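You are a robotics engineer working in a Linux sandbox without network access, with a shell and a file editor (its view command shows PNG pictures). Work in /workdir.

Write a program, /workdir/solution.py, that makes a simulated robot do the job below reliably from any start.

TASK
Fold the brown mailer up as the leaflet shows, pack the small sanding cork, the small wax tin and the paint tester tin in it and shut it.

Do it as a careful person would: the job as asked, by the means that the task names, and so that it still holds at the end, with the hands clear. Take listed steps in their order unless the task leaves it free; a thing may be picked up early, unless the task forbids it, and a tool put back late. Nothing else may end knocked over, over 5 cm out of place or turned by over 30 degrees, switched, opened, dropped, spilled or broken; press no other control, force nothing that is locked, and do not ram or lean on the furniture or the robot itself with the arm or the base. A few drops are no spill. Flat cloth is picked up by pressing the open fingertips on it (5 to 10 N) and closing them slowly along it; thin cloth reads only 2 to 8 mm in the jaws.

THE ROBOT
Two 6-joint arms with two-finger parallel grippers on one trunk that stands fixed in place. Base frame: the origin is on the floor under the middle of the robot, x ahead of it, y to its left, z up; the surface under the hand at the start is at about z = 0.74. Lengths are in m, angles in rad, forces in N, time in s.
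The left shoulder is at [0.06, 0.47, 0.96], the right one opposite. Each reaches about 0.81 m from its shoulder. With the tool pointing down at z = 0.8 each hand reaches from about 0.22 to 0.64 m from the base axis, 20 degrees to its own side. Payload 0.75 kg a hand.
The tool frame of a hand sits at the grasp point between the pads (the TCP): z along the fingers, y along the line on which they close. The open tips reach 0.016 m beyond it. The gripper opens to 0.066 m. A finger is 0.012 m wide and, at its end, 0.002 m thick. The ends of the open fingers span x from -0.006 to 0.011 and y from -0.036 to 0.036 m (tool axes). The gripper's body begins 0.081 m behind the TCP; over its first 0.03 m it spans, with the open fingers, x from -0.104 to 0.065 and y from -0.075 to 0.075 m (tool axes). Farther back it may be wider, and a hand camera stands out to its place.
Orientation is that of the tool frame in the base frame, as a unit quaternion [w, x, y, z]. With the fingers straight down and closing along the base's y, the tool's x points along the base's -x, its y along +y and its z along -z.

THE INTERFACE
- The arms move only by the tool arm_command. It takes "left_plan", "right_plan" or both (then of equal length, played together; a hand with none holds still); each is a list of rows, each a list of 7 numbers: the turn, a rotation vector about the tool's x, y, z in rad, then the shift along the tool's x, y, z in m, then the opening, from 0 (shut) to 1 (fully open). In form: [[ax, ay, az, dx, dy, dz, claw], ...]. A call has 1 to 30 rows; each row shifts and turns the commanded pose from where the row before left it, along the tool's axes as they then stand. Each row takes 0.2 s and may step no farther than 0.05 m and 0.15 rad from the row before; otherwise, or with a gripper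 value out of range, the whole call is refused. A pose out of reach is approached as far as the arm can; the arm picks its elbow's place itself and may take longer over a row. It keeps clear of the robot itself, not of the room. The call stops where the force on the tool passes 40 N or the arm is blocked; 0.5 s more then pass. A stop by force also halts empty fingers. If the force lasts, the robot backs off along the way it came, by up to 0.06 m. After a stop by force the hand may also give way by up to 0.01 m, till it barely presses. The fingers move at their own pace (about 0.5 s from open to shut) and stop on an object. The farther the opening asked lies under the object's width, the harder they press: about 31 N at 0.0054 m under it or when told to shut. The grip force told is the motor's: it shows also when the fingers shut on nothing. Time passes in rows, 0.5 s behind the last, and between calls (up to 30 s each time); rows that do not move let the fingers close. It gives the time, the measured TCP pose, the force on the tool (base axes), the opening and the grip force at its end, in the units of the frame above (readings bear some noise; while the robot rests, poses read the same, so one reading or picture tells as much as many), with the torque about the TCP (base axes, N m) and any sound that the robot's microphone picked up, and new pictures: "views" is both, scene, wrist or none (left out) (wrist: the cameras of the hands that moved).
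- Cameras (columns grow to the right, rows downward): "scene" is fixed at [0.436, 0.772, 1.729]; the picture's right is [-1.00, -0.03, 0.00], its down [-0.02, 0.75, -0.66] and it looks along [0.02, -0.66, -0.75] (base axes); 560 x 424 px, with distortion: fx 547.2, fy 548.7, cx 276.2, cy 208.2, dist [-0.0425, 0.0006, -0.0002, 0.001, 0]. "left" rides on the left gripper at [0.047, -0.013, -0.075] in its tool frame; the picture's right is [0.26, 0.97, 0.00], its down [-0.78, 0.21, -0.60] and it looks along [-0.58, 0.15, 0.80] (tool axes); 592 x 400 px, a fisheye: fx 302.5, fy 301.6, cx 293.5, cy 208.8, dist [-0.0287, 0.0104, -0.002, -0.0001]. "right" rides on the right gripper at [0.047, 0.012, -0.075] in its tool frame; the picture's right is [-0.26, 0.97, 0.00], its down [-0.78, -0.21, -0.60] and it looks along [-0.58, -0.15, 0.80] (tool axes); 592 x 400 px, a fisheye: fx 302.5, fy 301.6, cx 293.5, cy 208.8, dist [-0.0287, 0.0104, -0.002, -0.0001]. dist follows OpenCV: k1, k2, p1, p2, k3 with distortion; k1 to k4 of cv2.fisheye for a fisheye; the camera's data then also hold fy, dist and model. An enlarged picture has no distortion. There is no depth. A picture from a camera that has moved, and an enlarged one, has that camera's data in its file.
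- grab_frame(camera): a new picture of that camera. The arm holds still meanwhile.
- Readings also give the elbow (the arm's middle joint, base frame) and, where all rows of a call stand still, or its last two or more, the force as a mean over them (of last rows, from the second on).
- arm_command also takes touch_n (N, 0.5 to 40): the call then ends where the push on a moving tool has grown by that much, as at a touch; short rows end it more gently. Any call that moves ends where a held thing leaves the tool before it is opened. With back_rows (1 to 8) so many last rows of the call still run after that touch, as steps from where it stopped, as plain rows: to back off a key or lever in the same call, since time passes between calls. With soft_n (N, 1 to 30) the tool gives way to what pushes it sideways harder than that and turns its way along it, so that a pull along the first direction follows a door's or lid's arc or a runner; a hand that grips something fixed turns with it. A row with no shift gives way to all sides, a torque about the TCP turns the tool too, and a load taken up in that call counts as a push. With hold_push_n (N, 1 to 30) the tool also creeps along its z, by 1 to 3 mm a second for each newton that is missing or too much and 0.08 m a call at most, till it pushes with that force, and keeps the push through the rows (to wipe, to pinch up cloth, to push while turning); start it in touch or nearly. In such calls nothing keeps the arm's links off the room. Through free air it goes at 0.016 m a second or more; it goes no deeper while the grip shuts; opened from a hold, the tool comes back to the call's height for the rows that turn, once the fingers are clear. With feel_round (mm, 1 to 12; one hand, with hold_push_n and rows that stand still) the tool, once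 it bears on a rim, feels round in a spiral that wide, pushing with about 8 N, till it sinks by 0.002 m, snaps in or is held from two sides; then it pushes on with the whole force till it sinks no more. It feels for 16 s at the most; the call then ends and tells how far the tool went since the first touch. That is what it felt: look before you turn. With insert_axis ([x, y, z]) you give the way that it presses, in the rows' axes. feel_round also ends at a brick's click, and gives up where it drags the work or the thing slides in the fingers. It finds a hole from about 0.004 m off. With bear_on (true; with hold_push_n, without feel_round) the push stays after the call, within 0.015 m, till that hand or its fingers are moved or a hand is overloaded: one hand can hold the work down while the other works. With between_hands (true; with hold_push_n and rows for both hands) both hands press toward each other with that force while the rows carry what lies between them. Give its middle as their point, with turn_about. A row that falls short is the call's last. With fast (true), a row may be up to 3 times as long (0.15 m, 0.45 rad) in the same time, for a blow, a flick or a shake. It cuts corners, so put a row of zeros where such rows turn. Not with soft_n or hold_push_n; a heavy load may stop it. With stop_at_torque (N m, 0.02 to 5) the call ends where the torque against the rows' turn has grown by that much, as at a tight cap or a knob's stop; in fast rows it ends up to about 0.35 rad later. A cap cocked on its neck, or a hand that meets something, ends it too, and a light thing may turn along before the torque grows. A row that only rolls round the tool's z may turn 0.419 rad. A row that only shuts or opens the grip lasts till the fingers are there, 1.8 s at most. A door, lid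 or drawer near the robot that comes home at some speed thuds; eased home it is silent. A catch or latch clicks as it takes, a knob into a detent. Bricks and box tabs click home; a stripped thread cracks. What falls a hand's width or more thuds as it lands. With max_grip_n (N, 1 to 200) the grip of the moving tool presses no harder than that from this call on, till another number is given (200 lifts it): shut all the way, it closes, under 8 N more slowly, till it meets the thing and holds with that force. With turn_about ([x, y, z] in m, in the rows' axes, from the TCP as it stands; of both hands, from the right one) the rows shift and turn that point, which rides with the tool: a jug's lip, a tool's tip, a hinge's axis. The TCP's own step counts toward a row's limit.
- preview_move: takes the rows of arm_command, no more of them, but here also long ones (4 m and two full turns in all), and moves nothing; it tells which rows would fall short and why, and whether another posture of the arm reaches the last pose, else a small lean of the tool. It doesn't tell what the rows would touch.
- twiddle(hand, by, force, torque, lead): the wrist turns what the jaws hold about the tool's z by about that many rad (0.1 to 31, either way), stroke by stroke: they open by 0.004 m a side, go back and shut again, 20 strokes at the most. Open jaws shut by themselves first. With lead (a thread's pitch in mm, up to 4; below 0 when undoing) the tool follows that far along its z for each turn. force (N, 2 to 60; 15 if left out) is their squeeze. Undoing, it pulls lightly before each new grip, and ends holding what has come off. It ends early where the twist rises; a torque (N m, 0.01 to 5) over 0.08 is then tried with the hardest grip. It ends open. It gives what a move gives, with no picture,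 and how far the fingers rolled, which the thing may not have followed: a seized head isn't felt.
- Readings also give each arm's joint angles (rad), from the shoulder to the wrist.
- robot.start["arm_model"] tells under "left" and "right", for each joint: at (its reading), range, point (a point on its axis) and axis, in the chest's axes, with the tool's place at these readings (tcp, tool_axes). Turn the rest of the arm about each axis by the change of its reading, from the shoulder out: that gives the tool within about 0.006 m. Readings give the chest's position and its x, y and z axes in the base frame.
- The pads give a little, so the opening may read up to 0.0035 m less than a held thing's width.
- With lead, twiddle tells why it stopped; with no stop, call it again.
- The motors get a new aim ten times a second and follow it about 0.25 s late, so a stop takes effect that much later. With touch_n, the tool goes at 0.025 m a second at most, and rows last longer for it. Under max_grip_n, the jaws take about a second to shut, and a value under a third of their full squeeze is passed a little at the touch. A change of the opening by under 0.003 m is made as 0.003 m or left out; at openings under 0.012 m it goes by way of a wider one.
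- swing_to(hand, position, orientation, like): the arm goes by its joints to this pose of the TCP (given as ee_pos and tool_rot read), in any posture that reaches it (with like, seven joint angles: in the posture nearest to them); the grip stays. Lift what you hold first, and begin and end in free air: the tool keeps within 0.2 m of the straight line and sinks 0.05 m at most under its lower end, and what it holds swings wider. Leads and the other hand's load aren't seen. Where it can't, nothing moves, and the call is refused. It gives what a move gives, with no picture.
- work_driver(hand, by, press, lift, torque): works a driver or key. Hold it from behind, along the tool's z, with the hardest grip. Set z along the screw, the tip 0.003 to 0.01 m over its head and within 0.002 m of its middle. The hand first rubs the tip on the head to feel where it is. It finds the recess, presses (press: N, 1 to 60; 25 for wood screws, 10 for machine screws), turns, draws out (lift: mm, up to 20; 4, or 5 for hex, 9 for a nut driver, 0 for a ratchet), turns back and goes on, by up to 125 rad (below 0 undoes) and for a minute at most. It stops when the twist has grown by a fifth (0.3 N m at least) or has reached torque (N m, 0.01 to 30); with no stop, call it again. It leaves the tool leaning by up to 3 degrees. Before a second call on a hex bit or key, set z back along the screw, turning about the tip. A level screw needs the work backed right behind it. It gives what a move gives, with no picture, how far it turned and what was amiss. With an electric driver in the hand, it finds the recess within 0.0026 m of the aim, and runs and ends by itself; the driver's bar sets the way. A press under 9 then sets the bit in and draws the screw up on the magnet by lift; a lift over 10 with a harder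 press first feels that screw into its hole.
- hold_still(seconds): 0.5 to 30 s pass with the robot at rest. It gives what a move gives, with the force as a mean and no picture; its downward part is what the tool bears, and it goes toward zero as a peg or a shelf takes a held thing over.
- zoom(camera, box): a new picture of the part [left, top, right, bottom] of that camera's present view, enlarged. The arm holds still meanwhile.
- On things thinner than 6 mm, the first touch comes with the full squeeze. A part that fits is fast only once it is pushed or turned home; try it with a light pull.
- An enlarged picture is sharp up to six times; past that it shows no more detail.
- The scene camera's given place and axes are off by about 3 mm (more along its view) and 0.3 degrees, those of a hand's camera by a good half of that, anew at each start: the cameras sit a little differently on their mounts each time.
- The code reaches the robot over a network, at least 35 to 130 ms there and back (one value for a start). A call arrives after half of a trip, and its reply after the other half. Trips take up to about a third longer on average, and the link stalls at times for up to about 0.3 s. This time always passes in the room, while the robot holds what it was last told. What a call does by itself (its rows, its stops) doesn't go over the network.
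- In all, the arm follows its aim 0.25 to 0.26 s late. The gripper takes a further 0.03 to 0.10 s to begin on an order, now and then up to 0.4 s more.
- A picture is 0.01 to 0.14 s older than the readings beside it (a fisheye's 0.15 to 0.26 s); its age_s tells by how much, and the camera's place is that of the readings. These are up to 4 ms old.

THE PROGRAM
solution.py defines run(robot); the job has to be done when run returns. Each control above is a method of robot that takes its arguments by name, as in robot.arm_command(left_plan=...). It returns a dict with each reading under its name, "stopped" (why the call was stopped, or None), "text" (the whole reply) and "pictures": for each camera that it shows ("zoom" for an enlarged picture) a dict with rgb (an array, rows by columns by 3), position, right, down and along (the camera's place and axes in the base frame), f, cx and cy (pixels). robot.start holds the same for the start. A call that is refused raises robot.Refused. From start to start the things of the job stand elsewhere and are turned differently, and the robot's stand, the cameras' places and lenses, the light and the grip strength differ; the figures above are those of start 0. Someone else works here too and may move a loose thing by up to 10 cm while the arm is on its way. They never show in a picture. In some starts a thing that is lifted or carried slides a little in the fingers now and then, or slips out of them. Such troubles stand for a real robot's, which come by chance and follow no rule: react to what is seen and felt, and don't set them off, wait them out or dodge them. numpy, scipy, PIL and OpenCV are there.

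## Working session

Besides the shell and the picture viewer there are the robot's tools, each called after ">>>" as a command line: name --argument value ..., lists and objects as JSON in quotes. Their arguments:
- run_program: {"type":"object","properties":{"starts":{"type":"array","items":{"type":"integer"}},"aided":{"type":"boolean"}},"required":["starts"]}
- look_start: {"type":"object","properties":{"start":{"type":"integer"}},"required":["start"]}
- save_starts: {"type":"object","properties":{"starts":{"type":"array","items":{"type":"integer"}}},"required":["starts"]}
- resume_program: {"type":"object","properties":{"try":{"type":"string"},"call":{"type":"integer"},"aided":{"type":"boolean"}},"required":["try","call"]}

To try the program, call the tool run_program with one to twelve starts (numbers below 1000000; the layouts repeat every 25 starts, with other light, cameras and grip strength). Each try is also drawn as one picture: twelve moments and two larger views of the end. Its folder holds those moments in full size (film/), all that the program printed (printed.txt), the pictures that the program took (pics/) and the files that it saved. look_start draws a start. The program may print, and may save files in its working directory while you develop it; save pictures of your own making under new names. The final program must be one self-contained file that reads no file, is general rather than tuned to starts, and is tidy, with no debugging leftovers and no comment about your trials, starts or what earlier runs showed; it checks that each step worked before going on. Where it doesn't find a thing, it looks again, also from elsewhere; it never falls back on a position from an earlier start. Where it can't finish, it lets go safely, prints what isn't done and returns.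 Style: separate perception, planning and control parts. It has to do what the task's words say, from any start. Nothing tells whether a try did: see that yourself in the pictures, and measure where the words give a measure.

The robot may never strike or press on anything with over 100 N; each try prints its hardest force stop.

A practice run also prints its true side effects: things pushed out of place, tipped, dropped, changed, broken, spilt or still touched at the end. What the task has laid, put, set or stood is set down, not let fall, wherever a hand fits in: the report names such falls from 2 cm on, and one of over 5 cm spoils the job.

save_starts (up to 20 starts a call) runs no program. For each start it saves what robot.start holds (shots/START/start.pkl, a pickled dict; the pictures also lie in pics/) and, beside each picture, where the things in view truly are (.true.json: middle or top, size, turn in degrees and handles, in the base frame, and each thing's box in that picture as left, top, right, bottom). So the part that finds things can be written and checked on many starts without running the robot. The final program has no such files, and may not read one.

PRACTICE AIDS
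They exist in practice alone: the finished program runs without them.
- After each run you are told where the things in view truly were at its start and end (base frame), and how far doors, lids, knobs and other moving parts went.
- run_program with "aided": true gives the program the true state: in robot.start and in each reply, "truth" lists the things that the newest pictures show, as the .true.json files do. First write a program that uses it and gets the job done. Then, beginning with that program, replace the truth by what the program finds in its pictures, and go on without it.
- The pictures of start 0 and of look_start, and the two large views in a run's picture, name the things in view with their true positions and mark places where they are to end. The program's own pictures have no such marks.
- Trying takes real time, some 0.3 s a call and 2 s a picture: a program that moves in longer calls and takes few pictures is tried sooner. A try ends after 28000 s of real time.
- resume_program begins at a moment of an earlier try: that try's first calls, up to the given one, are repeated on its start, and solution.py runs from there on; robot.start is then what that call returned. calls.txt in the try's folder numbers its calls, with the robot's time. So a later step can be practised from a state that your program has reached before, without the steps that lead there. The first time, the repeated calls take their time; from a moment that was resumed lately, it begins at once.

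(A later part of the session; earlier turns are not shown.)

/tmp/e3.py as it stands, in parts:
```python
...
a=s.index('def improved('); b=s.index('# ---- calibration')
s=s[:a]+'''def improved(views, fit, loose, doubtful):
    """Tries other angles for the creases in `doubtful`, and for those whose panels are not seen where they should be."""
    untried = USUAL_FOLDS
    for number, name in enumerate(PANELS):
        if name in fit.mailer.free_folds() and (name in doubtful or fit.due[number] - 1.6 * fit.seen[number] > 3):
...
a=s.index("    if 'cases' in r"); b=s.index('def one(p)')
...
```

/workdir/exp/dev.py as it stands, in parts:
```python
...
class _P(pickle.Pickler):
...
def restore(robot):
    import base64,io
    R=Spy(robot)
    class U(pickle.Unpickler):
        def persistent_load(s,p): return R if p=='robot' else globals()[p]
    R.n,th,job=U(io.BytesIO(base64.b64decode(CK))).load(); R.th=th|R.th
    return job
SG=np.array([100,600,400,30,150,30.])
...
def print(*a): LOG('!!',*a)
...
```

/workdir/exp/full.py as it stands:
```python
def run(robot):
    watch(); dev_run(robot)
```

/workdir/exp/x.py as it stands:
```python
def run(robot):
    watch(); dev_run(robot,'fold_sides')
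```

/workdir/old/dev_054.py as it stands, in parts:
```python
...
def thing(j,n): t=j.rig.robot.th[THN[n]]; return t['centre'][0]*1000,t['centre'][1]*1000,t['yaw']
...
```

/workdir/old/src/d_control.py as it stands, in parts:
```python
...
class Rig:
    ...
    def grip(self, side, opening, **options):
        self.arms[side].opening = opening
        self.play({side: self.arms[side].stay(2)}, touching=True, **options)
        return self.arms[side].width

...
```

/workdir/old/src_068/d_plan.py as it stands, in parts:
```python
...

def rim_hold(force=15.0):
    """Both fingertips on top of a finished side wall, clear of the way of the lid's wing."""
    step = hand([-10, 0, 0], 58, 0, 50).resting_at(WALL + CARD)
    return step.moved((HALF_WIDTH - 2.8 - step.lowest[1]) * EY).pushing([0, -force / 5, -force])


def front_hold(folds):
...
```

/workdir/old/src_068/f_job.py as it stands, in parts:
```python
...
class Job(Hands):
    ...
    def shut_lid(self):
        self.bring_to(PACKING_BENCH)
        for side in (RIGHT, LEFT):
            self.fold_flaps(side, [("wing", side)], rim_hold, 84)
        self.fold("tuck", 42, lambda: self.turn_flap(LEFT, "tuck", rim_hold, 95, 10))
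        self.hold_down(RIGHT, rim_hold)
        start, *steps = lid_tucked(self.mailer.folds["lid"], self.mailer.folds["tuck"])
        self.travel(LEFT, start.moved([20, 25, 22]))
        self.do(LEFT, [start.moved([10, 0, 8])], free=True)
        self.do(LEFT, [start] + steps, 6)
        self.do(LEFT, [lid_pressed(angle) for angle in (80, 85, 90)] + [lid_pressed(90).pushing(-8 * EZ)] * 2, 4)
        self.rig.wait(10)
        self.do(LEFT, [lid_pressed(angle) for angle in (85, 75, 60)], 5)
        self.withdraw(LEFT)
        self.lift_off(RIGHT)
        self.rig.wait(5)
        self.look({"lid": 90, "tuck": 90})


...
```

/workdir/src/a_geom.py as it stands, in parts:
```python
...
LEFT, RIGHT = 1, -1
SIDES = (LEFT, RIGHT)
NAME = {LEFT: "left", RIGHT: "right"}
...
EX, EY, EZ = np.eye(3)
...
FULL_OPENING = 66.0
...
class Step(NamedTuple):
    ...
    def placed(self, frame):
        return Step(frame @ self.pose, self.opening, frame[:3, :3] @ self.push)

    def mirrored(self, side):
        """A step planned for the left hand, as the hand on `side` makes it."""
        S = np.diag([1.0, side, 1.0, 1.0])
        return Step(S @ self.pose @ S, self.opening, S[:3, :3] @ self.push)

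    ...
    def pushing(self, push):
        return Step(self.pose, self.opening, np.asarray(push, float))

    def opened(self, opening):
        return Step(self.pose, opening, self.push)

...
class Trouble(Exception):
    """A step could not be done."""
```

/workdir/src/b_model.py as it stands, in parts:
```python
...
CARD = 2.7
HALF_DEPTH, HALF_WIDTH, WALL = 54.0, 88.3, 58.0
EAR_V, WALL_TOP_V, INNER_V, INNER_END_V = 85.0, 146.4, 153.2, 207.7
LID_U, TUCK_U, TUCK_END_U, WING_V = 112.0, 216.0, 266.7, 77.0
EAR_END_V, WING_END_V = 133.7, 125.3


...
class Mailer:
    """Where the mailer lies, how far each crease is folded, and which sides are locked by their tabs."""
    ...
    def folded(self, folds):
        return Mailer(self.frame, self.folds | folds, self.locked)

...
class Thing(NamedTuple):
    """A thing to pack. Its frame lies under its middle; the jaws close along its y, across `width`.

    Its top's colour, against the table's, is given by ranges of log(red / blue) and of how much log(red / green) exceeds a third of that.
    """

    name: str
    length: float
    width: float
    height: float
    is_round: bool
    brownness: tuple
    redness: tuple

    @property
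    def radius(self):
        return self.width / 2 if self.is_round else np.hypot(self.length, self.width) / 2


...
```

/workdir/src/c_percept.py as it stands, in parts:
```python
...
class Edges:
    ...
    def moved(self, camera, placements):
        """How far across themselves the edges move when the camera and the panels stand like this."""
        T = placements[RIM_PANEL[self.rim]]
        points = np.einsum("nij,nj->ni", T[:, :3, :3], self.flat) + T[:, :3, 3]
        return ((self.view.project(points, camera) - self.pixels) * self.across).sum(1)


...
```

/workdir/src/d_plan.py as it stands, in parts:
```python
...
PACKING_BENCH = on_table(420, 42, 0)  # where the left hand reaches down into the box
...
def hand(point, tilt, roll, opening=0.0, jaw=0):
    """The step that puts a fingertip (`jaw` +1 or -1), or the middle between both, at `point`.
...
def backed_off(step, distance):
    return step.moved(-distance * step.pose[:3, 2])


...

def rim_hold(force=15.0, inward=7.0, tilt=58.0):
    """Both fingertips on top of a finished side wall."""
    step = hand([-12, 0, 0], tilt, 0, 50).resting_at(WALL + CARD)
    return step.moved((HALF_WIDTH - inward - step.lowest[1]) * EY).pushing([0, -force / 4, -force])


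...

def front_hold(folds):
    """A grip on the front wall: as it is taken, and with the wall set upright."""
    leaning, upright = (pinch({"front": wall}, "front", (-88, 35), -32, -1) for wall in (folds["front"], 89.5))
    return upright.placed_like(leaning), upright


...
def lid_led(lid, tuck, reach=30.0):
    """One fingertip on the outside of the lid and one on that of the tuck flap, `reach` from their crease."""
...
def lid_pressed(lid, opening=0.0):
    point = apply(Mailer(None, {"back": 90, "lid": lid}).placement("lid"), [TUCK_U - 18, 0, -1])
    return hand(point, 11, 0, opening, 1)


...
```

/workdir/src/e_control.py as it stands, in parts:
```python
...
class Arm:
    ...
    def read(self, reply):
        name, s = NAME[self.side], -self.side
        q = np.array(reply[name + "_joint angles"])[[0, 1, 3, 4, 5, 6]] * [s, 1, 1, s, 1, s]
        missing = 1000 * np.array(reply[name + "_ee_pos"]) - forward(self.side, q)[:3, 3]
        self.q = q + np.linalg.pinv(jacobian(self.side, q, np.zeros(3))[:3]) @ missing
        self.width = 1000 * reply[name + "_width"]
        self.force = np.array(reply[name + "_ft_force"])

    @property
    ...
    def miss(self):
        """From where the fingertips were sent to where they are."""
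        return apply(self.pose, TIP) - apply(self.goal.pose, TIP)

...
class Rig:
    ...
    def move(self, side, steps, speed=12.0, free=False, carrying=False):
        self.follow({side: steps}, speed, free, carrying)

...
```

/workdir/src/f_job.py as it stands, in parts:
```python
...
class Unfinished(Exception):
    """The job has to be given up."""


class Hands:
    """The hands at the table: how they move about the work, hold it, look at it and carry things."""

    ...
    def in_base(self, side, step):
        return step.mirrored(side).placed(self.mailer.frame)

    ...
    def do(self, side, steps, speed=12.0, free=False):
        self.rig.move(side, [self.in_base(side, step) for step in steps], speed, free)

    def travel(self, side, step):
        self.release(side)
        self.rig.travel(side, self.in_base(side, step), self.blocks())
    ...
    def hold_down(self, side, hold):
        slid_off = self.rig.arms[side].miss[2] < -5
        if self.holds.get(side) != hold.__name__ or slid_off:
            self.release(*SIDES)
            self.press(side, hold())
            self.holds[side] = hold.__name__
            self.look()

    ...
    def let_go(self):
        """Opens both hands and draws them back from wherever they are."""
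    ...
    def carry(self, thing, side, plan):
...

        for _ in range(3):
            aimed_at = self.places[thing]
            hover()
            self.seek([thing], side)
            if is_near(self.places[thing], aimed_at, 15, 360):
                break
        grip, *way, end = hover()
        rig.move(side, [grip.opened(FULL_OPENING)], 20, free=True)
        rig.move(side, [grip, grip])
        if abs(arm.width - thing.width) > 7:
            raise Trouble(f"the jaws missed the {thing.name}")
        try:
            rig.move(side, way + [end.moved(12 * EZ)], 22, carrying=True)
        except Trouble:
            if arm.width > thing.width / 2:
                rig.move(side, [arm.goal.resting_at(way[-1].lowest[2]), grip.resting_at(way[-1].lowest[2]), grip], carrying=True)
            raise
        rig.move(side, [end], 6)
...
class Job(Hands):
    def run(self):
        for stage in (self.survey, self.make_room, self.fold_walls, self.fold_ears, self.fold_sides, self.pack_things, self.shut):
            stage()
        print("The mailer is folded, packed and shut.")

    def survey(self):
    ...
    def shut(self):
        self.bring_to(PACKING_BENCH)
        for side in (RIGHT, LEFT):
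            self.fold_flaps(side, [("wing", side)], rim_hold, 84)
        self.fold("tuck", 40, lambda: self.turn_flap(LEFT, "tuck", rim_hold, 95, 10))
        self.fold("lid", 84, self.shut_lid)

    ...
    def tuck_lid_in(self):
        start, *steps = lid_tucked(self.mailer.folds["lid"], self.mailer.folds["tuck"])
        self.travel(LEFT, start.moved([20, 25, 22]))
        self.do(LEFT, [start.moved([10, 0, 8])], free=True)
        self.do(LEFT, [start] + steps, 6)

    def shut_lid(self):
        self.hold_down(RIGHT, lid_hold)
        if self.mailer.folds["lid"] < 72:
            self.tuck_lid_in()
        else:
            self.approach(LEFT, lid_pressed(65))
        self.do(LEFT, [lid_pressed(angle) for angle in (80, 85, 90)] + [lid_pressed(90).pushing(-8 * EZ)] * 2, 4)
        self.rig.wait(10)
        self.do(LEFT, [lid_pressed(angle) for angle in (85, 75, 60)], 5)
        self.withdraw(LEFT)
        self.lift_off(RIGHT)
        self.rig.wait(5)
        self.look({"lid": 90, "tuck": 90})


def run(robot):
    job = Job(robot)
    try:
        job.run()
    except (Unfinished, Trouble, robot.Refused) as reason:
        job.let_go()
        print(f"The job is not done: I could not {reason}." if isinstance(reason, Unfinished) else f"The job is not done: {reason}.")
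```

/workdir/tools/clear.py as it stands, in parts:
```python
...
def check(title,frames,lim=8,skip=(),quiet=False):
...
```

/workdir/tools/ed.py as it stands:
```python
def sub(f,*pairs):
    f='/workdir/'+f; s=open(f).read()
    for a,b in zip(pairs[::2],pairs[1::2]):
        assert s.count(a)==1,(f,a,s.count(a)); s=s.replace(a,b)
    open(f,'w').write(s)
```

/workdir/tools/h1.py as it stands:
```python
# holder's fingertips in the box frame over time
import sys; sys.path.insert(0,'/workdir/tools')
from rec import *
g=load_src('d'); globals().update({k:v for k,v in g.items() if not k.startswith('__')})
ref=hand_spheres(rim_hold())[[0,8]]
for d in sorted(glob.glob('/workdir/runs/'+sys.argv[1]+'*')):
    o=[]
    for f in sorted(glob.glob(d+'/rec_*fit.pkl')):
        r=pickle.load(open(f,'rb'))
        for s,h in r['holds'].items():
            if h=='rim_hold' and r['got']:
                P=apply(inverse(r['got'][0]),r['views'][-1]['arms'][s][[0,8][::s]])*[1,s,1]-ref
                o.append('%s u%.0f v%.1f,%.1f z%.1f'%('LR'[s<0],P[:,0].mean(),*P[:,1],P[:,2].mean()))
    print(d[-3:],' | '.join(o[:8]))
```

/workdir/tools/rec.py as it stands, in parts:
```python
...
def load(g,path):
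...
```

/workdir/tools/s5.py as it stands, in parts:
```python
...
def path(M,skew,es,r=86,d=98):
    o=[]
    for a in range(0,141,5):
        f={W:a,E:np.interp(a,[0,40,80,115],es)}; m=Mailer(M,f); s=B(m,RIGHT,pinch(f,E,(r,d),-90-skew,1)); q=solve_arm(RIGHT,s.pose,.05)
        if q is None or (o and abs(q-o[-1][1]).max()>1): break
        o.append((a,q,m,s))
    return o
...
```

```bash
cd /workdir && python3 - <<'E'
import glob,re,numpy as np
from collections import defaultdict
D=defaultdict(list)
for f in sorted(glob.glob('runs/06[89]_*/log.txt')):
    act=None
    for l in open(f):
        m=re.match(r'# \d+ (\w+)',l)
        if m: act=m[1]
        if act=='shut_lid' and '069' in f and '136' not in f: break
        m=re.match(r'\s+(\d+) ([lr]) \[(.*?)\] m \[(.*?)\]',l)
        if m: D[act].append((round(np.linalg.norm(np.array(m[4].split(),float))),f[14:17]+':'+m[1]+m[2],m[3].split(),m[4].split()))
for k,v in D.items(): v.sort(reverse=True); print(k,[x[0] for x in v[:8]],v[0][1:])
E
```

```text
drag [11, 9, 9, 8, 7, 7, 7, 7] ('127:114l', ['201', '38', '6'], ['10', '5', '0'])
nip_ear [7, 7, 6, 6, 6, 6, 6, 6] ('128:201r', ['78', '93', '27'], ['-5', '-5', '-1'])
turn_flap [11, 10, 9, 9, 8, 8, 6, 6] ('125:660r', ['-12', '78', '66'], ['-9', '-5', '-4'])
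crimp_flap [7, 7, 7, 7, 7, 7, 6, 6] ('147:647r', ['55', '44', '114'], ['6', '2', '2'])
nip_side [14, 14, 13, 13, 12, 12, 12, 12] ('135:488l', ['-18', '78', '43'], ['7', '-1', '12'])
pack [5, 5, 5, 5, 5, 4, 4, 3] ('146:612l', ['-17', '24', '9'], ['-1', '3', '-4'])
lock_side [5, 5, 5, 5, 5, 4, 4, 4] ('127:746r', ['-10', '83', '64'], ['-3', '4', '-2'])
set_aside [9, 7, 6, 6, 5, 5, 5, 5] ('143:94l', ['-207', '567', '6'], ['3', '1', '8'])
shift [11, 6, 6, 4, 4, 4, 3, 3] ('140:770l', ['-54', '35', '35'], ['6', '2', '9'])
shut_lid [6, 3] ('136:680l', ['-33', '0', '62'], ['-4', '1', '-4'])
```

```bash
cd /workdir && python3 - <<'E'
import sys; sys.path.insert(0,'tools')
from ed import sub
s=open('src/d_plan.py').read(); a=s.index('def rim_hold'); b=s.index('def front_hold')
open('src/d_plan.py','w').write(s[:a]+'''def rim_hold(force=15.0):
    """One fingertip on top of a finished side wall; the other, against its outside, keeps it out of the way of the lid."""
    return hand([0, HALF_WIDTH - 6, WALL + CARD], 70, 90, 17, -1).pushing([0, -force / 4, -force])


'''+s[b:])
sub('src/f_job.py','self.hold_down(RIGHT, lid_hold)','self.hold_down(RIGHT, rim_hold)',
'''        self.rig.move(side, [self.in_base(side, step) for step in steps], speed, free)
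''','''        self.rig.move(side, [self.in_base(side, step) for step in steps], speed, free)
        if np.linalg.norm(self.rig.arms[side].miss) > 22:
            raise Trouble(f"the {NAME[side]} hand was held up")
''','''        self.do(LEFT, [start] + steps, 6)
''','''        self.do(LEFT, [start] + steps[:4], 6)
        self.do(LEFT, steps[4:], 6)
''','''        rig.move(side, [grip.opened(FULL_OPENING)], 20, free=True)
        rig.move(side, [grip, grip])
''','''        wide = grip.opened(FULL_OPENING)
        rig.move(side, [backed_off(wide, thing.height + 6)], 20, free=True)
        rig.move(side, [backed_off(wide, thing.height - 14)], 5)
        if arm.miss[2] > 5:
            raise Trouble(f"a finger came down on top of the {thing.name}")
        rig.move(side, [wide], 5, free=True)
        rig.move(side, [grip, grip])
''')
E
cat > /tmp/c1.py <<'E'
exec(open('/workdir/tools/clear.py').read())
F=PACKING_BENCH
P=lambda s,st:st.mirrored(s).placed(F)
for roll in (90,-90):
  H=hand([0, HALF_WIDTH - 4.5, WALL + CARD], 70, roll, 17, -np.sign(roll))
  print(roll,H.lowest)
  M=Mailer(F,{('wing',1):93,('wing',-1):93,'tuck':51},(1,-1))
  check('lidhold',[(M.folded({'lid':a,'tuck':t}),{RIGHT:P(RIGHT,H),LEFT:P(LEFT,lid_led(a,t))}) for a,t in ((0,41),(20,58),(32,78),(42,98),(50,114),(62,116))]+[(M.folded({'lid':a,'tuck':95}),{RIGHT:P(RIGHT,H),LEFT:P(LEFT,lid_pressed(a))}) for a in (80,90)],skip=('lid','tuck'),lim=12)
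  M=Mailer(F,{},(1,-1))
  for s in SIDES: check('rimhold',[(M,{s:P(s,h)}) for h in (H,H.moved(10*EZ),backed_off(H,70).moved(33*EZ))],skip=('topR','outerR','innerR','topL','outerL','innerL','front_earL','back_earL','front_earR','back_earR'),lim=20)
E
python3 /tmp/c1.py | cut -c1-260
```

```text
90 [-5.5 90.6 41.9]
## lidhold | L reach 559 q345 [-80.  26. -25.]..[69. 86. 66.] | R reach 436 q345 [106.  56. -56.]..[106.  56. -56.]
    Rtip+/topR -1@0, Rtip+/innerR 2@0, Rtip+/outerR 2@0, Lfing-/tuck 3@0, Rtip-/front_earR 4@0, Rtip-/back_earR 4@0, Rtip+/wingR 5@6, Lfing+/lid 6@5, Rtip-/outerR 6@0, Lfing+/tuck 6@5, Rfing+/outerR 8@0, Rfing+/topR 9@0
## rimhold | L reach 400 q345 [-99.  63.  56.]..[-89.  67.  62.]
    Lfing-/outerL 8@0, Lfing-/topL 9@0, Lfing+/outerL 13@1, Lrail/table 13@0, Lfing-/innerL 14@0, Lfing+/topL 14@1, Lfing+/front_earL 16@0, Lfing+/back_earL 16@0, Lfing-/back_earL 18@0, Lfing-/front_earL 19@0, Lfing+/innerL 19@1
## rimhold | R reach 436 q345 [ 97.  56. -56.]..[106.  60. -53.]
    Rfing+/outerR 8@0, Rfing+/topR 9@0, Rfing-/outerR 13@1, Rrail/table 13@0, Rfing+/innerR 14@0, Rfing-/topR 14@1, Rfing-/front_earR 16@0, Rfing-/back_earR 16@0, Rfing+/back_earR 18@0, Rfing+/front_earR 19@0, Rfing-/innerR 19@1
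-90 [ 5.5 90.6 41.9]
## lidhold | L reach 559 q345 [-80.  26. -25.]..[69. 86. 66.] | R reach 431 q345 [107.  56. 123.]..[107.  56. 123.]
    Rtip-/topR -1@0, Rtip-/outerR 1@0, Rtip-/innerR 2@0, Lfing-/tuck 3@0, Rtip+/back_earR 4@0, Rtip+/front_earR 4@0, Rtip-/wingR 5@6, Lfing+/lid 6@5, Rtip+/outerR 6@0, Lfing+/tuck 6@5, Rfing-/outerR 8@0, Rfing-/topR 9@0
## rimhold | L reach 394 q345 [-100.   63. -123.]..[ -89.   67. -117.]
    Lfing+/outerL 8@0, Lfing+/topL 9@0, Lfing-/outerL 13@1, Lrail/table 13@0, Lfing+/innerL 14@0, Lfing-/topL 14@1, Lfing-/back_earL 16@0, Lfing-/front_earL 16@0, Lfing+/front_earL 18@0, Lfing+/back_earL 19@0, Lfing-/innerL 19@1
## rimhold | R reach 431 q345 [ 98.  56. 123.]..[107.  60. 126.]
    Rfing-/outerR 8@0, Rfing-/topR 9@0, Rfing+/outerR 13@1, Rrail/table 13@0, Rfing-/innerR 14@0, Rfing+/topR 14@1, Rfing+/back_earR 16@0, Rfing+/front_earR 16@0, Rfing-/front_earR 18@0, Rfing-/back_earR 19@0, Rfing+/innerR 19@1
```

```bash
cd /workdir && python3 - <<'E'
import sys; sys.path.insert(0,'tools')
from ed import sub
sub('src/d_plan.py','70, 90, 17, -1)','68, 90, 15, -1)')
sub('exp/dev.py','''    R.n,th,job=U(io.BytesIO(base64.b64decode(CK))).load(); R.th=th|R.th
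''','''    q=np.array(robot.start['right_joint angles'])[[0,1,3,4,5,6]]
    R.n,th,job=min((U(io.BytesIO(base64.b64decode(c))).load() for c in CK.split()),key=lambda c:abs(c[2].rig.arms[RIGHT].q-q).sum()); R.th=th|R.th
''')
E
cat > mk.sh <<'E'
#!/bin/bash
# mk.sh exp/x.py [checkpoint.pkl ...]
cd /workdir; cat src/*.py exp/dev.py > solution.py
x=$1; shift
[ -n "$1" ] && echo "CK='$(for f in "$@"; do base64 -w0 $f; echo -n ' '; done)'" >> solution.py
cat $x >> solution.py; python3 -c "import ast;ast.parse(open('solution.py').read())"; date
E
timeout 500 python3 tools/dry.py full 4 | tail -2 | cut -c1-200; ./mk.sh exp/full.py runs/069_start125/ck_0618.pkl runs/069_start144/ck_0568.pkl runs/069_start133/ck_0601.pkl; ls -la solution.py
```

```text
The mailer is folded, packed and shut.
4 t986 pics 159 cpu5 [13, 13] wL0>[330 400] pL30>[330 500] sL0>[430 400] drag1 drag2 sL16>[427   5] wL5>[408  57] pL27>[448  42] fold_ears/fold_flaps/turn_flap:L jump fold_ears/fold_flaps/turn_flap:R 
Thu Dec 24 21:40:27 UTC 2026
-rw-r--r-- 1 agent agent 252910 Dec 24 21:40 solution.py
```

>>> resume_program --try "069_start144" --call 568 --aided true

```text
start 144: the program ran to its end; ended at 1301 s after 151 calls; force stops 0; side effects: none; picture: runs/070_start144/film.png
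truly, at the start (base frame, m): brown mailer middle [0.297, -0.059, 0.741], turned -90.0 degrees; small sanding cork middle [0.324, 0.331, 0.749], turned 111.0 degrees; brown mailer inside top [0.301, -0.059, 0.743], turned -90.0 degrees; small wax tin middle [0.401, 0.208, 0.75], turned 74.0 degrees; paint tester tin middle [0.493, 0.274, 0.753], turned -133.0 degrees; brown mailer left inner wall middle [0.296, 0.123, 0.741], turned to 0.0 degrees (shut 90.0, open 0.0); brown mailer left outer wall middle [0.296, 0.058, 0.741], turned to -0.0 degrees (shut 90.0, open 0.0); brown mailer front wall middle [0.214, -0.059, 0.741], turned to -0.0 degrees (shut 90.0, open 0.0); brown mailer left front ear middle [0.215, 0.049, 0.741], turned to -0.0 degrees (shut 90.0, open 0.0); brown mailer left wall top middle [0.296, 0.091, 0.741], turned to 0.0 degrees (shut 90.0, open 0.0); brown mailer back wall middle [0.38, -0.059, 0.741], turned to -0.0 degrees (shut 90.0, open 0.0); brown mailer left back ear middle [0.378, 0.05, 0.741], turned to 0.0 degrees (shut 90.0, open 0.0); brown mailer right outer wall middle [0.297, -0.177, 0.741], turned to -0.0 degrees (shut 90.0, open 0.0); brown mailer right front ear middle [0.215, -0.168, 0.741], turned to -0.0 degrees (shut 90.0, open 0.0); brown mailer lid middle [0.461, -0.059, 0.741], turned to -0.0 degrees (shut 90.0, open 0.0); brown mailer right back ear middle [0.378, -0.167, 0.741], turned to 0.0 degrees (shut 90.0, open 0.0)
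truly, at the end (base frame, m): brown mailer middle [0.422, 0.033, 0.741], turned -93.0 degrees; brown mailer left wall top middle [0.427, 0.118, 0.8], turned to 84.5 degrees (shut 90.0, open 0.0); brown mailer left front ear middle [0.396, 0.119, 0.769], turned to 89.5 degrees (shut 90.0, open 0.0); brown mailer right wall top middle [0.418, -0.052, 0.799], turned to 91.0 degrees (shut 90.0, open 0.0); brown mailer left lid wing middle [0.427, 0.108, 0.776], turned to 94.3 degrees (shut 90.0, open 0.0); brown mailer left inner wall middle [0.426, 0.114, 0.772], turned to 94.7 degrees (shut 90.0, open 0.0); brown mailer left outer wall middle [0.427, 0.121, 0.771], turned to 89.5 degrees (shut 90.0, open 0.0); brown mailer front wall middle [0.368, 0.035, 0.77], turned to 89.4 degrees (shut 90.0, open 0.0); brown mailer tuck flap middle [0.371, 0.035, 0.769], turned to 88.1 degrees (shut 90.0, open 0.0); brown mailer lid middle [0.423, 0.033, 0.797], turned to 91.5 degrees (shut 90.0, open 0.0); brown mailer right outer wall middle [0.418, -0.056, 0.771], turned to 89.5 degrees (shut 90.0, open 0.0); brown mailer right lid wing middle [0.419, -0.043, 0.776], turned to 92.8 degrees (shut 90.0, open 0.0); brown mailer right inner wall middle [0.418, -0.049, 0.771], turned to 88.3 degrees (shut 90.0, open 0.0); brown mailer back wall middle [0.476, 0.03, 0.771], turned to 91.0 degrees (shut 90.0, open 0.0)
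truly, parts that move: brown mailer left inner wall turns from 90 (shut) to 0 (open) degrees: 0 at the start, -0.1 to 110.4 on the way, 94.7 at the end; brown mailer left outer wall turns from 90 (shut) to 0 (open) degrees: -0 at the start, -0.4 to 90.5 on the way, 89.5 at the end; brown mailer front wall turns from 90 (shut) to 0 (open) degrees: -0 at the start, -0 to 140.2 on the way, 89.4 at the end; brown mailer left front ear turns from 90 (shut) to 0 (open) degrees: -0 at the start, -12.1 to 172 on the way, 89.5 at the end; brown mailer left wall top turns from 90 (shut) to 0 (open) degrees: 0 at the start, -0.2 to 96 on the way, 84.5 at the end; brown mailer back wall turns from 90 (shut) to 0 (open) degrees: -0 at the start, -0 to 140.6 on the way, 91 at the end; brown mailer left back ear turns from 90 (shut) to 0 (open) degrees: 0 at the start, -1 to 168.8 on the way, 89.5 at the end; brown mailer right outer wall turns from 90 (shut) to 0 (open) degrees: -0 at the start, -0.2 to 90.5 on the way, 89.5 at the end
```

```bash
cd /workdir; cut -c1-170 runs/070*/log.txt; python3 tools/h1.py 070
```

```text
# 568 pack_things | t 1018 real 1359 front=89 back=89 feL=90 beL=90 oL=90 tL=81 iL=99 feR=90 beR=90 oR=90 tR=82 iR=98 box 423 30 741 yaw -91 tilt 0
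# 568 pack paint tester tin | t 1018 real 1359  
    seen paint tester tin [328. 497. 753.] -118.0 0 in box [-103.  465.   13.]
!! While trying to pack the paint tester tin: the jaws missed the paint tester tin.
# 577 let_go | t 1031 real 1372  
# 585 pack paint tester tin | t 1040 real 1389  
    ? 589 paint tester tin False None [254. 510. 152.]
    seen paint tester tin [254. 510. 753.] -118.0 0 in box [-177.  477.   13.]
    seen paint tester tin [254. 510. 753.] -118.0 0 in box [-177.  477.   13.]
    seen paint tester tin [448.  39. 756.] 101.0 0 in box [25.  8. 16.]
# 614 shut | t 1086 real 1457  
# 614 turn_flap -1 ('wing', -1) rim_hold 122 6 | t 1086 real 1457  
    624 r [ 56 106 114] m [ 2 -1  1] f [ 0 -1 -1] w2 lid=-1 wR=-1 
    625 r [ 31  62 115] m [2 0 1] f [-1  1  2] w2 tL=83 iL=96 wR=122 
    627 r [ 29  88 115] m [ 0 -1  1] f [0 1 1] w2 wR=68 
    628 r [ 29  87 116] m [ 1 -3  4] f [1 0 0] w24  
# 633 crimp_flap -1 ('wing', -1) rim_hold | t 1123 real 1539  
    636 r [ 44  61 115] m [-2 -4  1] f [-1  0  1] w34 tL=84 wR=126 box 421 29 742 yaw -91 tilt 1
    637 r [ 55  44 114] m [-1 -3  2] f [ 0 -2  0] w8 tL=86 iL=94 wR=172 
    639 r [ 53 106 114] m [ 1  0 -1] f [-1  1  1] w28 wR=93 
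# 644 turn_flap 1 ('wing', 1) rim_hold 122 6 | t 1139 real 1578  
    654 r [ 0 85 63] m [0 0 0] f [0 0 0] w15  box 421 31 741 yaw -91 tilt 0
    656 r [ 0 85 53] m [ 0  0 -1] f [  2  -6 -14] w18 tR=85 iR=94 
    ?? 659 fit [1.2 0.  0.3] iR 98/93
    661 l [ 57 106 114] m [ 1 -1  0] f [ 1 -1 -1] w24 tR=86 iR=93 
    662 l [ 57 106 114] m [ 2 -1  0] f [ 0  0 -1] w2 lid=-2 
    663 l [ 32  62 115] m [2 2 1] f [ 0 -1  1] w2 wL=122 
    665 l [ 30  88 115] m [1 0 1] f [ 0 -1 -2] w2 wL=68 
    666 l [ 31  88 116] m [0 0 0] f [ 1 -1 -1] w24 lid=-1 
    ?? 671 fit [-0.5  0.2  0.4] tR 82/87 iR 98/92
# 671 crimp_flap 1 ('wing', 1) rim_hold | t 1186 real 1682  
    673 l [ 54 105 114] m [-1 -1  0] f [0 0 0] w29 tL=85 
    674 l [ 44  61 115] m [-2 -3  1] f [ 0 -1  1] w33 wL=126 tR=89 iR=92 
    675 l [ 55  44 114] m [-1 -3  1] f [ 0 -1  0] w9 wL=170 
    677 l [ 54 105 114] m [0 0 1] f [0 0 0] w28 wL=94 
    ?? 682 fit [-0.2 -0.1  0. ] tR 82/89 iR 98/91
# 682 turn_flap 1 tuck rim_hold 95 10 | t 1202 real 1720  
    687 l [ 29  57 162] m [-1 -2  1] f [ 1 -1 -2] w2 lid=0 tuck=92 
    689 l [ 36  57 183] m [-1 -2  0] f [-1  1  0] w2 tuck=50 tR=90 
    690 l [ 35  55 182] m [ 1  1 -1] f [-1  0  1] w24 iR=91 
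    ?? 695 fit [-0.3 -0.4 -0.2] tR 82/90 iR 98/90
# 695 shut_lid | t 1239 real 1801  
    697 l [ 62  -2 173] m [ 0 -1  0] f [ 2 -1 -1] w44  box 419 31 741 yaw -91 tilt 0
    698 l [-23  -5 108] m [-1 -1  2] f [ 2 -2 -1] w32 lid=48 tuck=111 
    699 l [-40   0  82] m [ 0 -2  1] f [ 1 -1 -2] w19 lid=74 tuck=102 
    700 l [-33   0  62] m [-4  0 -4] f [ 1  0 -4] w0 lid=92 tuck=88 tR=92 iR=89 box 422 31 741 yaw -93 tilt 0
    702 l [-20   0 104] m [-1  0  1] f [ 2 -3 -2] w0 back=91 
    704 r [-1 86 52] m [ 1 -1  2] f [1 0 0] w16  box 422 33 741 yaw -93 tilt 0
    ?? 713 fit [0.2 0.4 0.3] tR 82/91 iR 98/88
    ?? 719 fit [0.9 0.2 0.2] tR 82/91
DONE 719 1300 real 1933  
144 L u-1 v2.5,0.9 z-0.5 | L u-1 v1.5,-0.2 z-0.9 | L u-1 v2.1,0.4 z-1.0 | R u-1 v1.9,0.5 z-0.8 | R u-0 v1.7,0.2 z-0.7 | R u-1 v1.7,0.2 z-1.0 | R u-1 v1.1,-0.5 z-1.2
```

```bash
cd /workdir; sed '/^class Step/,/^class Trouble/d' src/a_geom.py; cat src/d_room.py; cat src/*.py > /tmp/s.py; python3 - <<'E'
import ast,re
s=open('/tmp/s.py').read(); t=ast.parse(s)
names=set()
for n in ast.walk(t):
    if isinstance(n,(ast.FunctionDef,ast.ClassDef)): names.add(n.name)
    elif isinstance(n,ast.Name) and isinstance(n.ctx,ast.Store): names.add(n.id)
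    elif isinstance(n,ast.Attribute) and isinstance(n.ctx,ast.Store): names.add(n.attr)
    elif isinstance(n,ast.alias): names.add(n.asname or n.name)
print('unused:',[n for n in names if len(re.findall(r'\b'+n+r'\b',s))<2])
loads={n.attr for n in ast.walk(t) if isinstance(n,ast.Attribute) and isinstance(n.ctx,ast.Load)}
print('attrs never read:',{n.attr for n in ast.walk(t) if isinstance(n,ast.Attribute) and isinstance(n.ctx,ast.Store)}-loads)
for f in ast.walk(t):
    if isinstance(f,ast.FunctionDef):
        L={n.id for n in ast.walk(f) if isinstance(n,ast.Name) and isinstance(n.ctx,ast.Load)}
        S={n.id for n in ast.walk(f) if isinstance(n,ast.Name) and isinstance(n.ctx,ast.Store)}|{a.arg for a in f.args.args}
        if S-L-{'_','self'}: print(f.name,S-L-{'_','self'})
print(max(map(len,s.splitlines())),sum(len(l)>130 for l in s.splitlines()))
E
```

```text
import re
from functools import cached_property
from itertools import product
from typing import NamedTuple

import cv2
import numpy as np
from scipy.ndimage import map_coordinates
from scipy.optimize import least_squares
from scipy.spatial import ConvexHull
from scipy.spatial.distance import cdist
from scipy.spatial.transform import Rotation

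# ======================================================================================
# Geometry and kinematics. Lengths are in mm, joint angles in rad, other angles in degrees.
# ======================================================================================

LEFT, RIGHT = 1, -1
SIDES = (LEFT, RIGHT)
NAME = {LEFT: "left", RIGHT: "right"}
TABLE_Z = 740.0
EX, EY, EZ = np.eye(3)

UPPER_ARM = np.array([59.55, 0.0, 300.0])
FOREARM, HAND_LENGTH = 300.0, 199.8
JOINT_LOW = np.array([-3.0, -1.78, 0.45, -3.0, 0.1, -3.02])  # elbow and wrist keep to one side of straight
JOINT_HIGH = np.array([3.0, 1.19, 2.95, 3.0, 2.15, 3.02])
TIP = np.array([3.0, 0.0, 16.0])  # middle of the shut fingertips in the tool frame
FULL_OPENING = 66.0


def unit(v):
    v = np.asarray(v, float)
    return v / (np.linalg.norm(v, axis=-1, keepdims=True) + 1e-12)


def sind(a):
    return np.sin(np.radians(a))


def cosd(a):
    return np.cos(np.radians(a))


def wrap(a):
    return (a + 180.0) % 360.0 - 180.0


def heading(v):
    return np.degrees(np.arctan2(v[1], v[0]))


def turn(axis, degrees):
    return cv2.Rodrigues(np.radians(degrees) * unit(axis))[0]


def rotvec(R):
    return Rotation.from_matrix(R).as_rotvec()


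def pose(R=None, p=(0, 0, 0)):
    T = np.eye(4)
    if R is not None:
        T[:3, :3] = R
    T[:3, 3] = p
    return T


def inverse(T):
    return pose(T[:3, :3].T, -T[:3, :3].T @ T[:3, 3])


def apply(T, points):
    return np.asarray(points, float) @ T[:3, :3].T + T[:3, 3]


def turn_about(point, axis, degrees):
    R = turn(axis, degrees)
    return pose(R, point - R @ point)


def shifted(T, by):
    return pose(p=by) @ T


def nudge(x):
    """The pose for a small shift (mm) and turn (rad), given as six numbers."""
    return pose(cv2.Rodrigues(np.array(x[3:6], float))[0], x[:3])


def as_nudge(T):
    return np.r_[T[:3, 3], rotvec(T[:3, :3])]


def on_table(x, y, yaw):
    return pose(turn(EZ, yaw), (x, y, TABLE_Z))


def place_of(frame):
    return np.array([*frame[:2, 3], heading(frame[:3, 0])])


def blend(A, B, s):
    """The pose a share s of the way from A to B; the fingertips go straight."""
    R = A[:3, :3] @ cv2.Rodrigues(s * rotvec(A[:3, :3].T @ B[:3, :3]))[0]
    return pose(R, (1 - s) * apply(A, TIP) + s * apply(B, TIP) - R @ TIP)


def _rz(a):
    c, s = np.cos(a), np.sin(a)
    return np.array([[c, -s, 0], [s, c, 0], [0, 0, 1.0]])


def _ry(a):
    c, s = np.cos(a), np.sin(a)
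    return np.array([[c, 0, s], [0, 1.0, 0], [-s, 0, c]])


def shoulder(side):
    return np.array([60.0, 470.0 * side, 960.0])


def _links(side, q):
    """Joint axes, a point on each, and the tool pose. Both arms use the right arm's joint signs here."""
    upper = _rz(q[0]) @ _ry(q[1])
    fore = upper @ _ry(q[2]) @ _rz(q[3])
    R = fore @ _ry(q[4]) @ _rz(q[5])
    elbow = shoulder(side) + upper @ UPPER_ARM
    wrist = elbow + FOREARM * fore[:, 2]
    axes = np.array([EZ, upper[:, 1], upper[:, 1], fore[:, 2], fore[:, 1], R[:, 2]])
    points = np.array([shoulder(side), shoulder(side), elbow, wrist, wrist, wrist])
    return axes, points, pose(R, wrist + HAND_LENGTH * R[:, 2])


def forward(side, q):
    return _links(side, q)[2]


def jacobian(side, q, point=TIP):
    """Shift of a point of the tool (first three rows) and turn of the tool, for each joint."""
    axes, points, T = _links(side, q)
    return np.hstack([np.cross(axes, apply(T, point) - points), axes]).T


def arm_angles(side, T):
    """Joint angles for a tool pose, heedless of their limits. For a pose beyond its reach the arm is stretched out."""
    w = T[:3, 3] - HAND_LENGTH * T[:3, 2] - shoulder(side)
    upper, kink = np.linalg.norm(UPPER_ARM), np.arctan2(UPPER_ARM[0], UPPER_ARM[2])
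    bend = np.arccos(np.clip((w @ w - upper**2 - FOREARM**2) / (2 * upper * FOREARM), -1, 1))
    lean = np.arctan2(np.hypot(w[0], w[1]), w[2]) - np.arctan2(FOREARM * np.sin(bend), upper + FOREARM * np.cos(bend))
    waist = np.arctan2(w[1], w[0])
    M = (_rz(waist) @ _ry(lean + bend)).T @ T[:3, :3]
    q = np.array([waist, lean - kink, bend + kink, np.arctan2(M[1, 2], M[0, 2]),
                  np.arccos(np.clip(M[2, 2], -1, 1)), np.arctan2(M[2, 1], -M[2, 0])])
    usual = side * np.array([0, 0, 0, -0.2, 0, 0.09])
    return usual + (q - usual + np.pi) % (2 * np.pi) - np.pi


def solve_arm(side, T, margin=0.0):
    """Joint angles for a tool pose; None if it is out of reach or within `margin` of a limit."""
    q = arm_angles(side, T)
    return q if np.all(q > JOINT_LOW + margin) and np.all(q < JOINT_HIGH - margin) else None


class Linkage(NamedTuple):
    """An arm as it truly is: its camera's pose on the hand, the errors of its joint readings, and that of its base."""

    side: int
    mount: np.ndarray
    offsets: np.ndarray = np.zeros(6)
    base: np.ndarray = np.eye(4)

    def tool(self, q):
        return self.base @ forward(self.side, q + self.offsets)

    def joints(self, T):
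        """The readings for a tool pose. At the edge of its reach, the hand leans a little about its fingertips."""
        low, high = JOINT_LOW + (-self.offsets).clip(0), JOINT_HIGH - self.offsets.clip(0)
        q = arm_angles(self.side, inverse(self.base) @ T) - self.offsets
        if np.all(q >= low) and np.all(q <= high):
            return q
        tips = pose(p=TIP)
        fit = least_squares(lambda q: as_nudge(inverse(T @ tips) @ self.tool(q) @ tips) * np.repeat([1, 10], 3),
                            q.clip(low + 1e-3, high - 1e-3), bounds=(low, high))
        if np.linalg.norm(fit.fun) > 2.5:
            raise Trouble(f"the {NAME[self.side]} hand cannot reach {np.round(T[:3, 3])}")
        return fit.x


    """A step could not be done."""


# ---- finding a way through free air


def _hand_shape():
    """Spheres (x, y, z, radius) that cover the hand, and for each the jaw that it rides on."""
    finger = [(3, 1.5, 13, 4.5), (2, 3.5, 4, 7), (1, 7, -8, 10), (-1, 11, -22, 14),
              (-9, 14, -40, 13), (9, 14, -40, 13), (-14, 16, -62, 15), (14, 16, -62, 15)]
    spheres = [(x, jaw * y, z, r, jaw) for jaw in (1, -1) for x, y, z, r in finger]
    spheres += [(0, y, -88, 22, 0) for y in range(-60, 61, 24)] + [(0, 0, z, 36, 0) for z in (-120, -155, -195)]
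    spheres += [(52, y, -81, 17, 0) for y in (-12, 12)] + [(-90, 0, -118, 35, 0), (-45, 0, -112, 18, 0)]
    return np.array(spheres, float)


HAND_SPHERES = _hand_shape()
FOREARM_SPHERES = np.array([60.0, 120.0, 180.0, 240.0])
ARM_RADII = np.r_[HAND_SPHERES[:, 3], np.full(len(FOREARM_SPHERES), 40.0)]


def hand_spheres(step):
    return apply(step.pose, HAND_SPHERES[:, :3] + np.outer(HAND_SPHERES[:, 4], step.opening / 2 * EY))


def arm_spheres(linkage, q, opening):
    axes, points, T = _links(linkage.side, q + linkage.offsets)
    return apply(linkage.base, np.vstack([hand_spheres(Step(T, opening)), points[3] - np.outer(FOREARM_SPHERES, axes[3])]))


def arms_gap(left, right):
    """How near the arms come to each other with the hands at these steps."""
    a, b = (arm_spheres(Linkage(side, None), solve_arm(side, step.pose), step.opening) for side, step in zip(SIDES, (left, right)))
    return (cdist(a, b) - ARM_RADII - ARM_RADII[:, None]).min()


def hand_gap(step, blocks):
    centres = hand_spheres(step)
    beyond = [np.maximum(np.abs(apply(inverse(frame), centres)) - half, 0) for frame, half in blocks]
    return min(((np.linalg.norm(b, axis=1) - HAND_SPHERES[:, 3]).min() for b in beyond), default=np.inf)


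def block(frame, low, high):
    """An obstacle: the pose of its middle and its half sizes."""
    low, high = np.array(low, float), np.array(high, float)
    return frame @ pose(p=(low + high) / 2), (high - low) / 2


def mailer_blocks(mailer):
    return [block(mailer.frame @ mailer.placement(name), [*panel.polygon.min(0), 0], [*panel.polygon.max(0), CARD])
            for name, panel in PANELS.items()]


TABLE = block(np.eye(4), (-500, -1500, 0), (1500, 1500, TABLE_Z))
STAND = block(np.eye(4), (-200, -700, 770), (195, 700, 848))  # the robot's own
BACK_OF_TABLE = block(np.eye(4), (660, -1500, 0), (1500, 1500, TABLE_Z + 300))
FIXED_BLOCKS = [TABLE, STAND, BACK_OF_TABLE]


class Room:
    """What one arm has to keep clear of."""

    def __init__(self, linkage, opening, blocks, other_arm):
        self.linkage, self.opening, self.other_arm = linkage, opening, other_arm
        self.into = np.array([inverse(frame) for frame, _ in FIXED_BLOCKS + blocks])
        self.half = np.array([half for _, half in FIXED_BLOCKS + blocks])

    def gaps(self, way):
        """For each posture, how far the arm is from each fixed block, from the loose ones and from the other arm."""
        centres = np.array([arm_spheres(self.linkage, q, self.opening) for q in way])
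        local = (centres.reshape(-1, 3) @ self.into[:, :3, :3].reshape(-1, 3).T).reshape(*centres.shape[:2], -1, 3)
        beyond = np.maximum(np.abs(local + self.into[:, :3, 3]) - self.half, 0)
        to_fixed, to_loose = np.hsplit((np.sqrt((beyond**2).sum(3)) - ARM_RADII[:, None]).min(1), [len(FIXED_BLOCKS)])
        to_arm = (cdist(centres.reshape(-1, 3), self.other_arm) - ARM_RADII).min(1).reshape(len(way), -1) - ARM_RADII
        return np.c_[to_fixed, to_loose.min(1, initial=1e3), to_arm.min(1)]

    def way(self, start, goal, wanted=20.0):
        """Joint angles, row by row, from `start` to `goal`: a short way that keeps its distance."""
        end_gaps = self.gaps([start, goal])

        def judge(vias):
            way = joint_rows([start, *vias, goal])
            rows = np.arange(len(way))[:, None]
            due = np.minimum(wanted, np.minimum(end_gaps[0] + 3 * rows, end_gaps[1] + 3 * rows[::-1]))
            gaps = self.gaps(way)
            lack = np.maximum(due - gaps, 0)
            blocked = np.any(gaps < np.minimum(end_gaps.min(0) - 3, 2))
            return len(way) + (lack**2).sum() / 10 + 50 * blocked, lack.max(), blocked, vias

        best = judge([])
        rng = np.random.default_rng(0)
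        for attempt in range(400):
            if best[1] < 4 and not best[2] and (attempt == 0 or attempt > 80):
                break
            if attempt % 2 and len(best[3]):
                vias = best[3] + rng.normal(0, 0.06, (2, 6))
            else:
                vias = np.linspace(start, goal, 6)[[1, 4]] + rng.normal(0, 0.2, (2, 6)) - [0, 0.15, 0, 0, 0, 0]
            best = min(best, judge(np.clip(vias, TRAVEL_LOW, TRAVEL_HIGH)), key=lambda verdict: verdict[0])
        if best[2]:
            raise Trouble(f"there is no free way for the {NAME[self.linkage.side]} hand")
        return joint_rows([start, *best[3], goal])


TRAVEL_LOW, TRAVEL_HIGH = JOINT_LOW + 0.2, JOINT_HIGH - [0.2, 0.05, 0.05, 0.2, 0.2, 0.2]


def joint_rows(corners):
    rows = [corners[0]]
    for a, b in zip(corners, corners[1:]):
        rows += list(np.linspace(a, b, 2 + int((np.abs(b - a) * [18, 18, 14, 8, 9, 7]).max()))[1:])
    return np.array(rows)


unused: ['EAR_V', 'TUCK_END_U', 'WING_V', 'WING_END_V', 'WALL_TOP_V']
attrs never read: {'force'}
138 10
```

```bash
cd /workdir && python3 - <<'E'
import sys; sys.path.insert(0,'tools')
from ed import sub
sub('src/a_geom.py','import re\n','''"""Folds the brown mailer as its leaflet shows, packs the cork and the two tins in it, and shuts it.

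The file has five parts: geometry and a model of the mailer; perception, which fits that model to the
pictures; planning, which makes the hands' strokes; control, which makes the soft arms follow them;
and the job, which looks after each step whether it has worked and repeats it if not.
"""

import re
''')
sub('src/b_model.py','''EAR_V, WALL_TOP_V, INNER_V, INNER_END_V = 85.0, 146.4, 153.2, 207.7
LID_U, TUCK_U, TUCK_END_U, WING_V = 112.0, 216.0, 266.7, 77.0
EAR_END_V, WING_END_V = 133.7, 125.3
''','''EAR_END_V, INNER_V, INNER_END_V = 133.7, 153.2, 207.7
LID_U, TUCK_U = 112.0, 216.0
''','''    Its top's colour, against the table's, is given by ranges of log(red / blue) and of how much log(red / green) exceeds a third of that.
''','''    Its top's colour, against the table's, is given by two ranges: of log(red / blue), and of how much
    log(red / green) exceeds a third of that.
''')
sub('src/e_control.py','''        self.force = np.array(reply[name + "_ft_force"])
''','')
s=open('src/f_job.py').read(); s=s[:s.index('def run(robot):')]+'''def run(robot):
    job = Job(robot)
    stages = job.stages()
    for number, stage in enumerate(stages.values()):
        try:
            stage()
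        except (Unfinished, Trouble, robot.Refused) as reason:
            job.let_go()
            print(f"Giving up: {reason}. Still to do: {'; '.join(list(stages)[number:])}.")
            return
    print("The mailer is folded, packed and shut.")
'''
open('src/f_job.py','w').write(s)
sub('src/f_job.py','''    def run(self):
        for stage in (self.survey, self.make_room, self.fold_walls, self.fold_ears, self.fold_sides, self.pack_things, self.shut):
            stage()
        print("The mailer is folded, packed and shut.")
''','''    """The stages of the job, in the order of the leaflet."""

    def stages(self):
        return {
            "find the mailer and the things": self.survey,
            "make room for folding": self.make_room,
            "stand the back and front wall up": self.fold_walls,
            "fold the ears in": self.fold_ears,
            "roll the sides over and lock them": self.fold_sides,
            "pack the things": self.pack_things,
            "shut the lid": self.shut,
        }
''','''    """The job has to be given up."""
''','''    """The job has to be given up."""

    def __init__(self, what):
        super().__init__(f"could not {what}")
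''')
E
cat src/*.py | awk 'length>130'
```

```text
        spreads = np.concatenate([*self.ARM_SPREADS, *self.ARM_SPREADS, self.SCENE_SPREADS] + [self.BLANK_SPREADS] * len(self.frames))
    edges = edge_field([np.log(sample(c, pixels) + 30) for c in np.moveaxis(view.colours, -1, 0)], least_slope * step, 0.8) * usable
    rough = place_of(match_top(thing, view, table_grid((190, -450), (720, 680), 2.0, thing.height + 1), range(0, 180, 10), 0.04)[0])
    return [(side, step) for side, step in views if reaches(side, [step, step]) and hand_gap(step, blocks + FIXED_BLOCKS) > 15][:1]
                options.append((abs(tilt) / 15 + 3 * abs(askew) + twist / 500 + max(10 - hand_gap(step, blocks + [STAND]), 0), grasp))
    a, b = (arm_spheres(Linkage(side, None), solve_arm(side, step.pose), step.opening) for side, step in zip(SIDES, (left, right)))
            self.achieve(f"set the {thing.name} aside", lambda: not in_the_way(self.places[thing]), lambda: self.set_aside(thing), 6)
            self.achieve(f"pack the {thing.name}", lambda: in_the_box(self.places[thing], self.mailer), lambda: self.pack(thing), 6)
```

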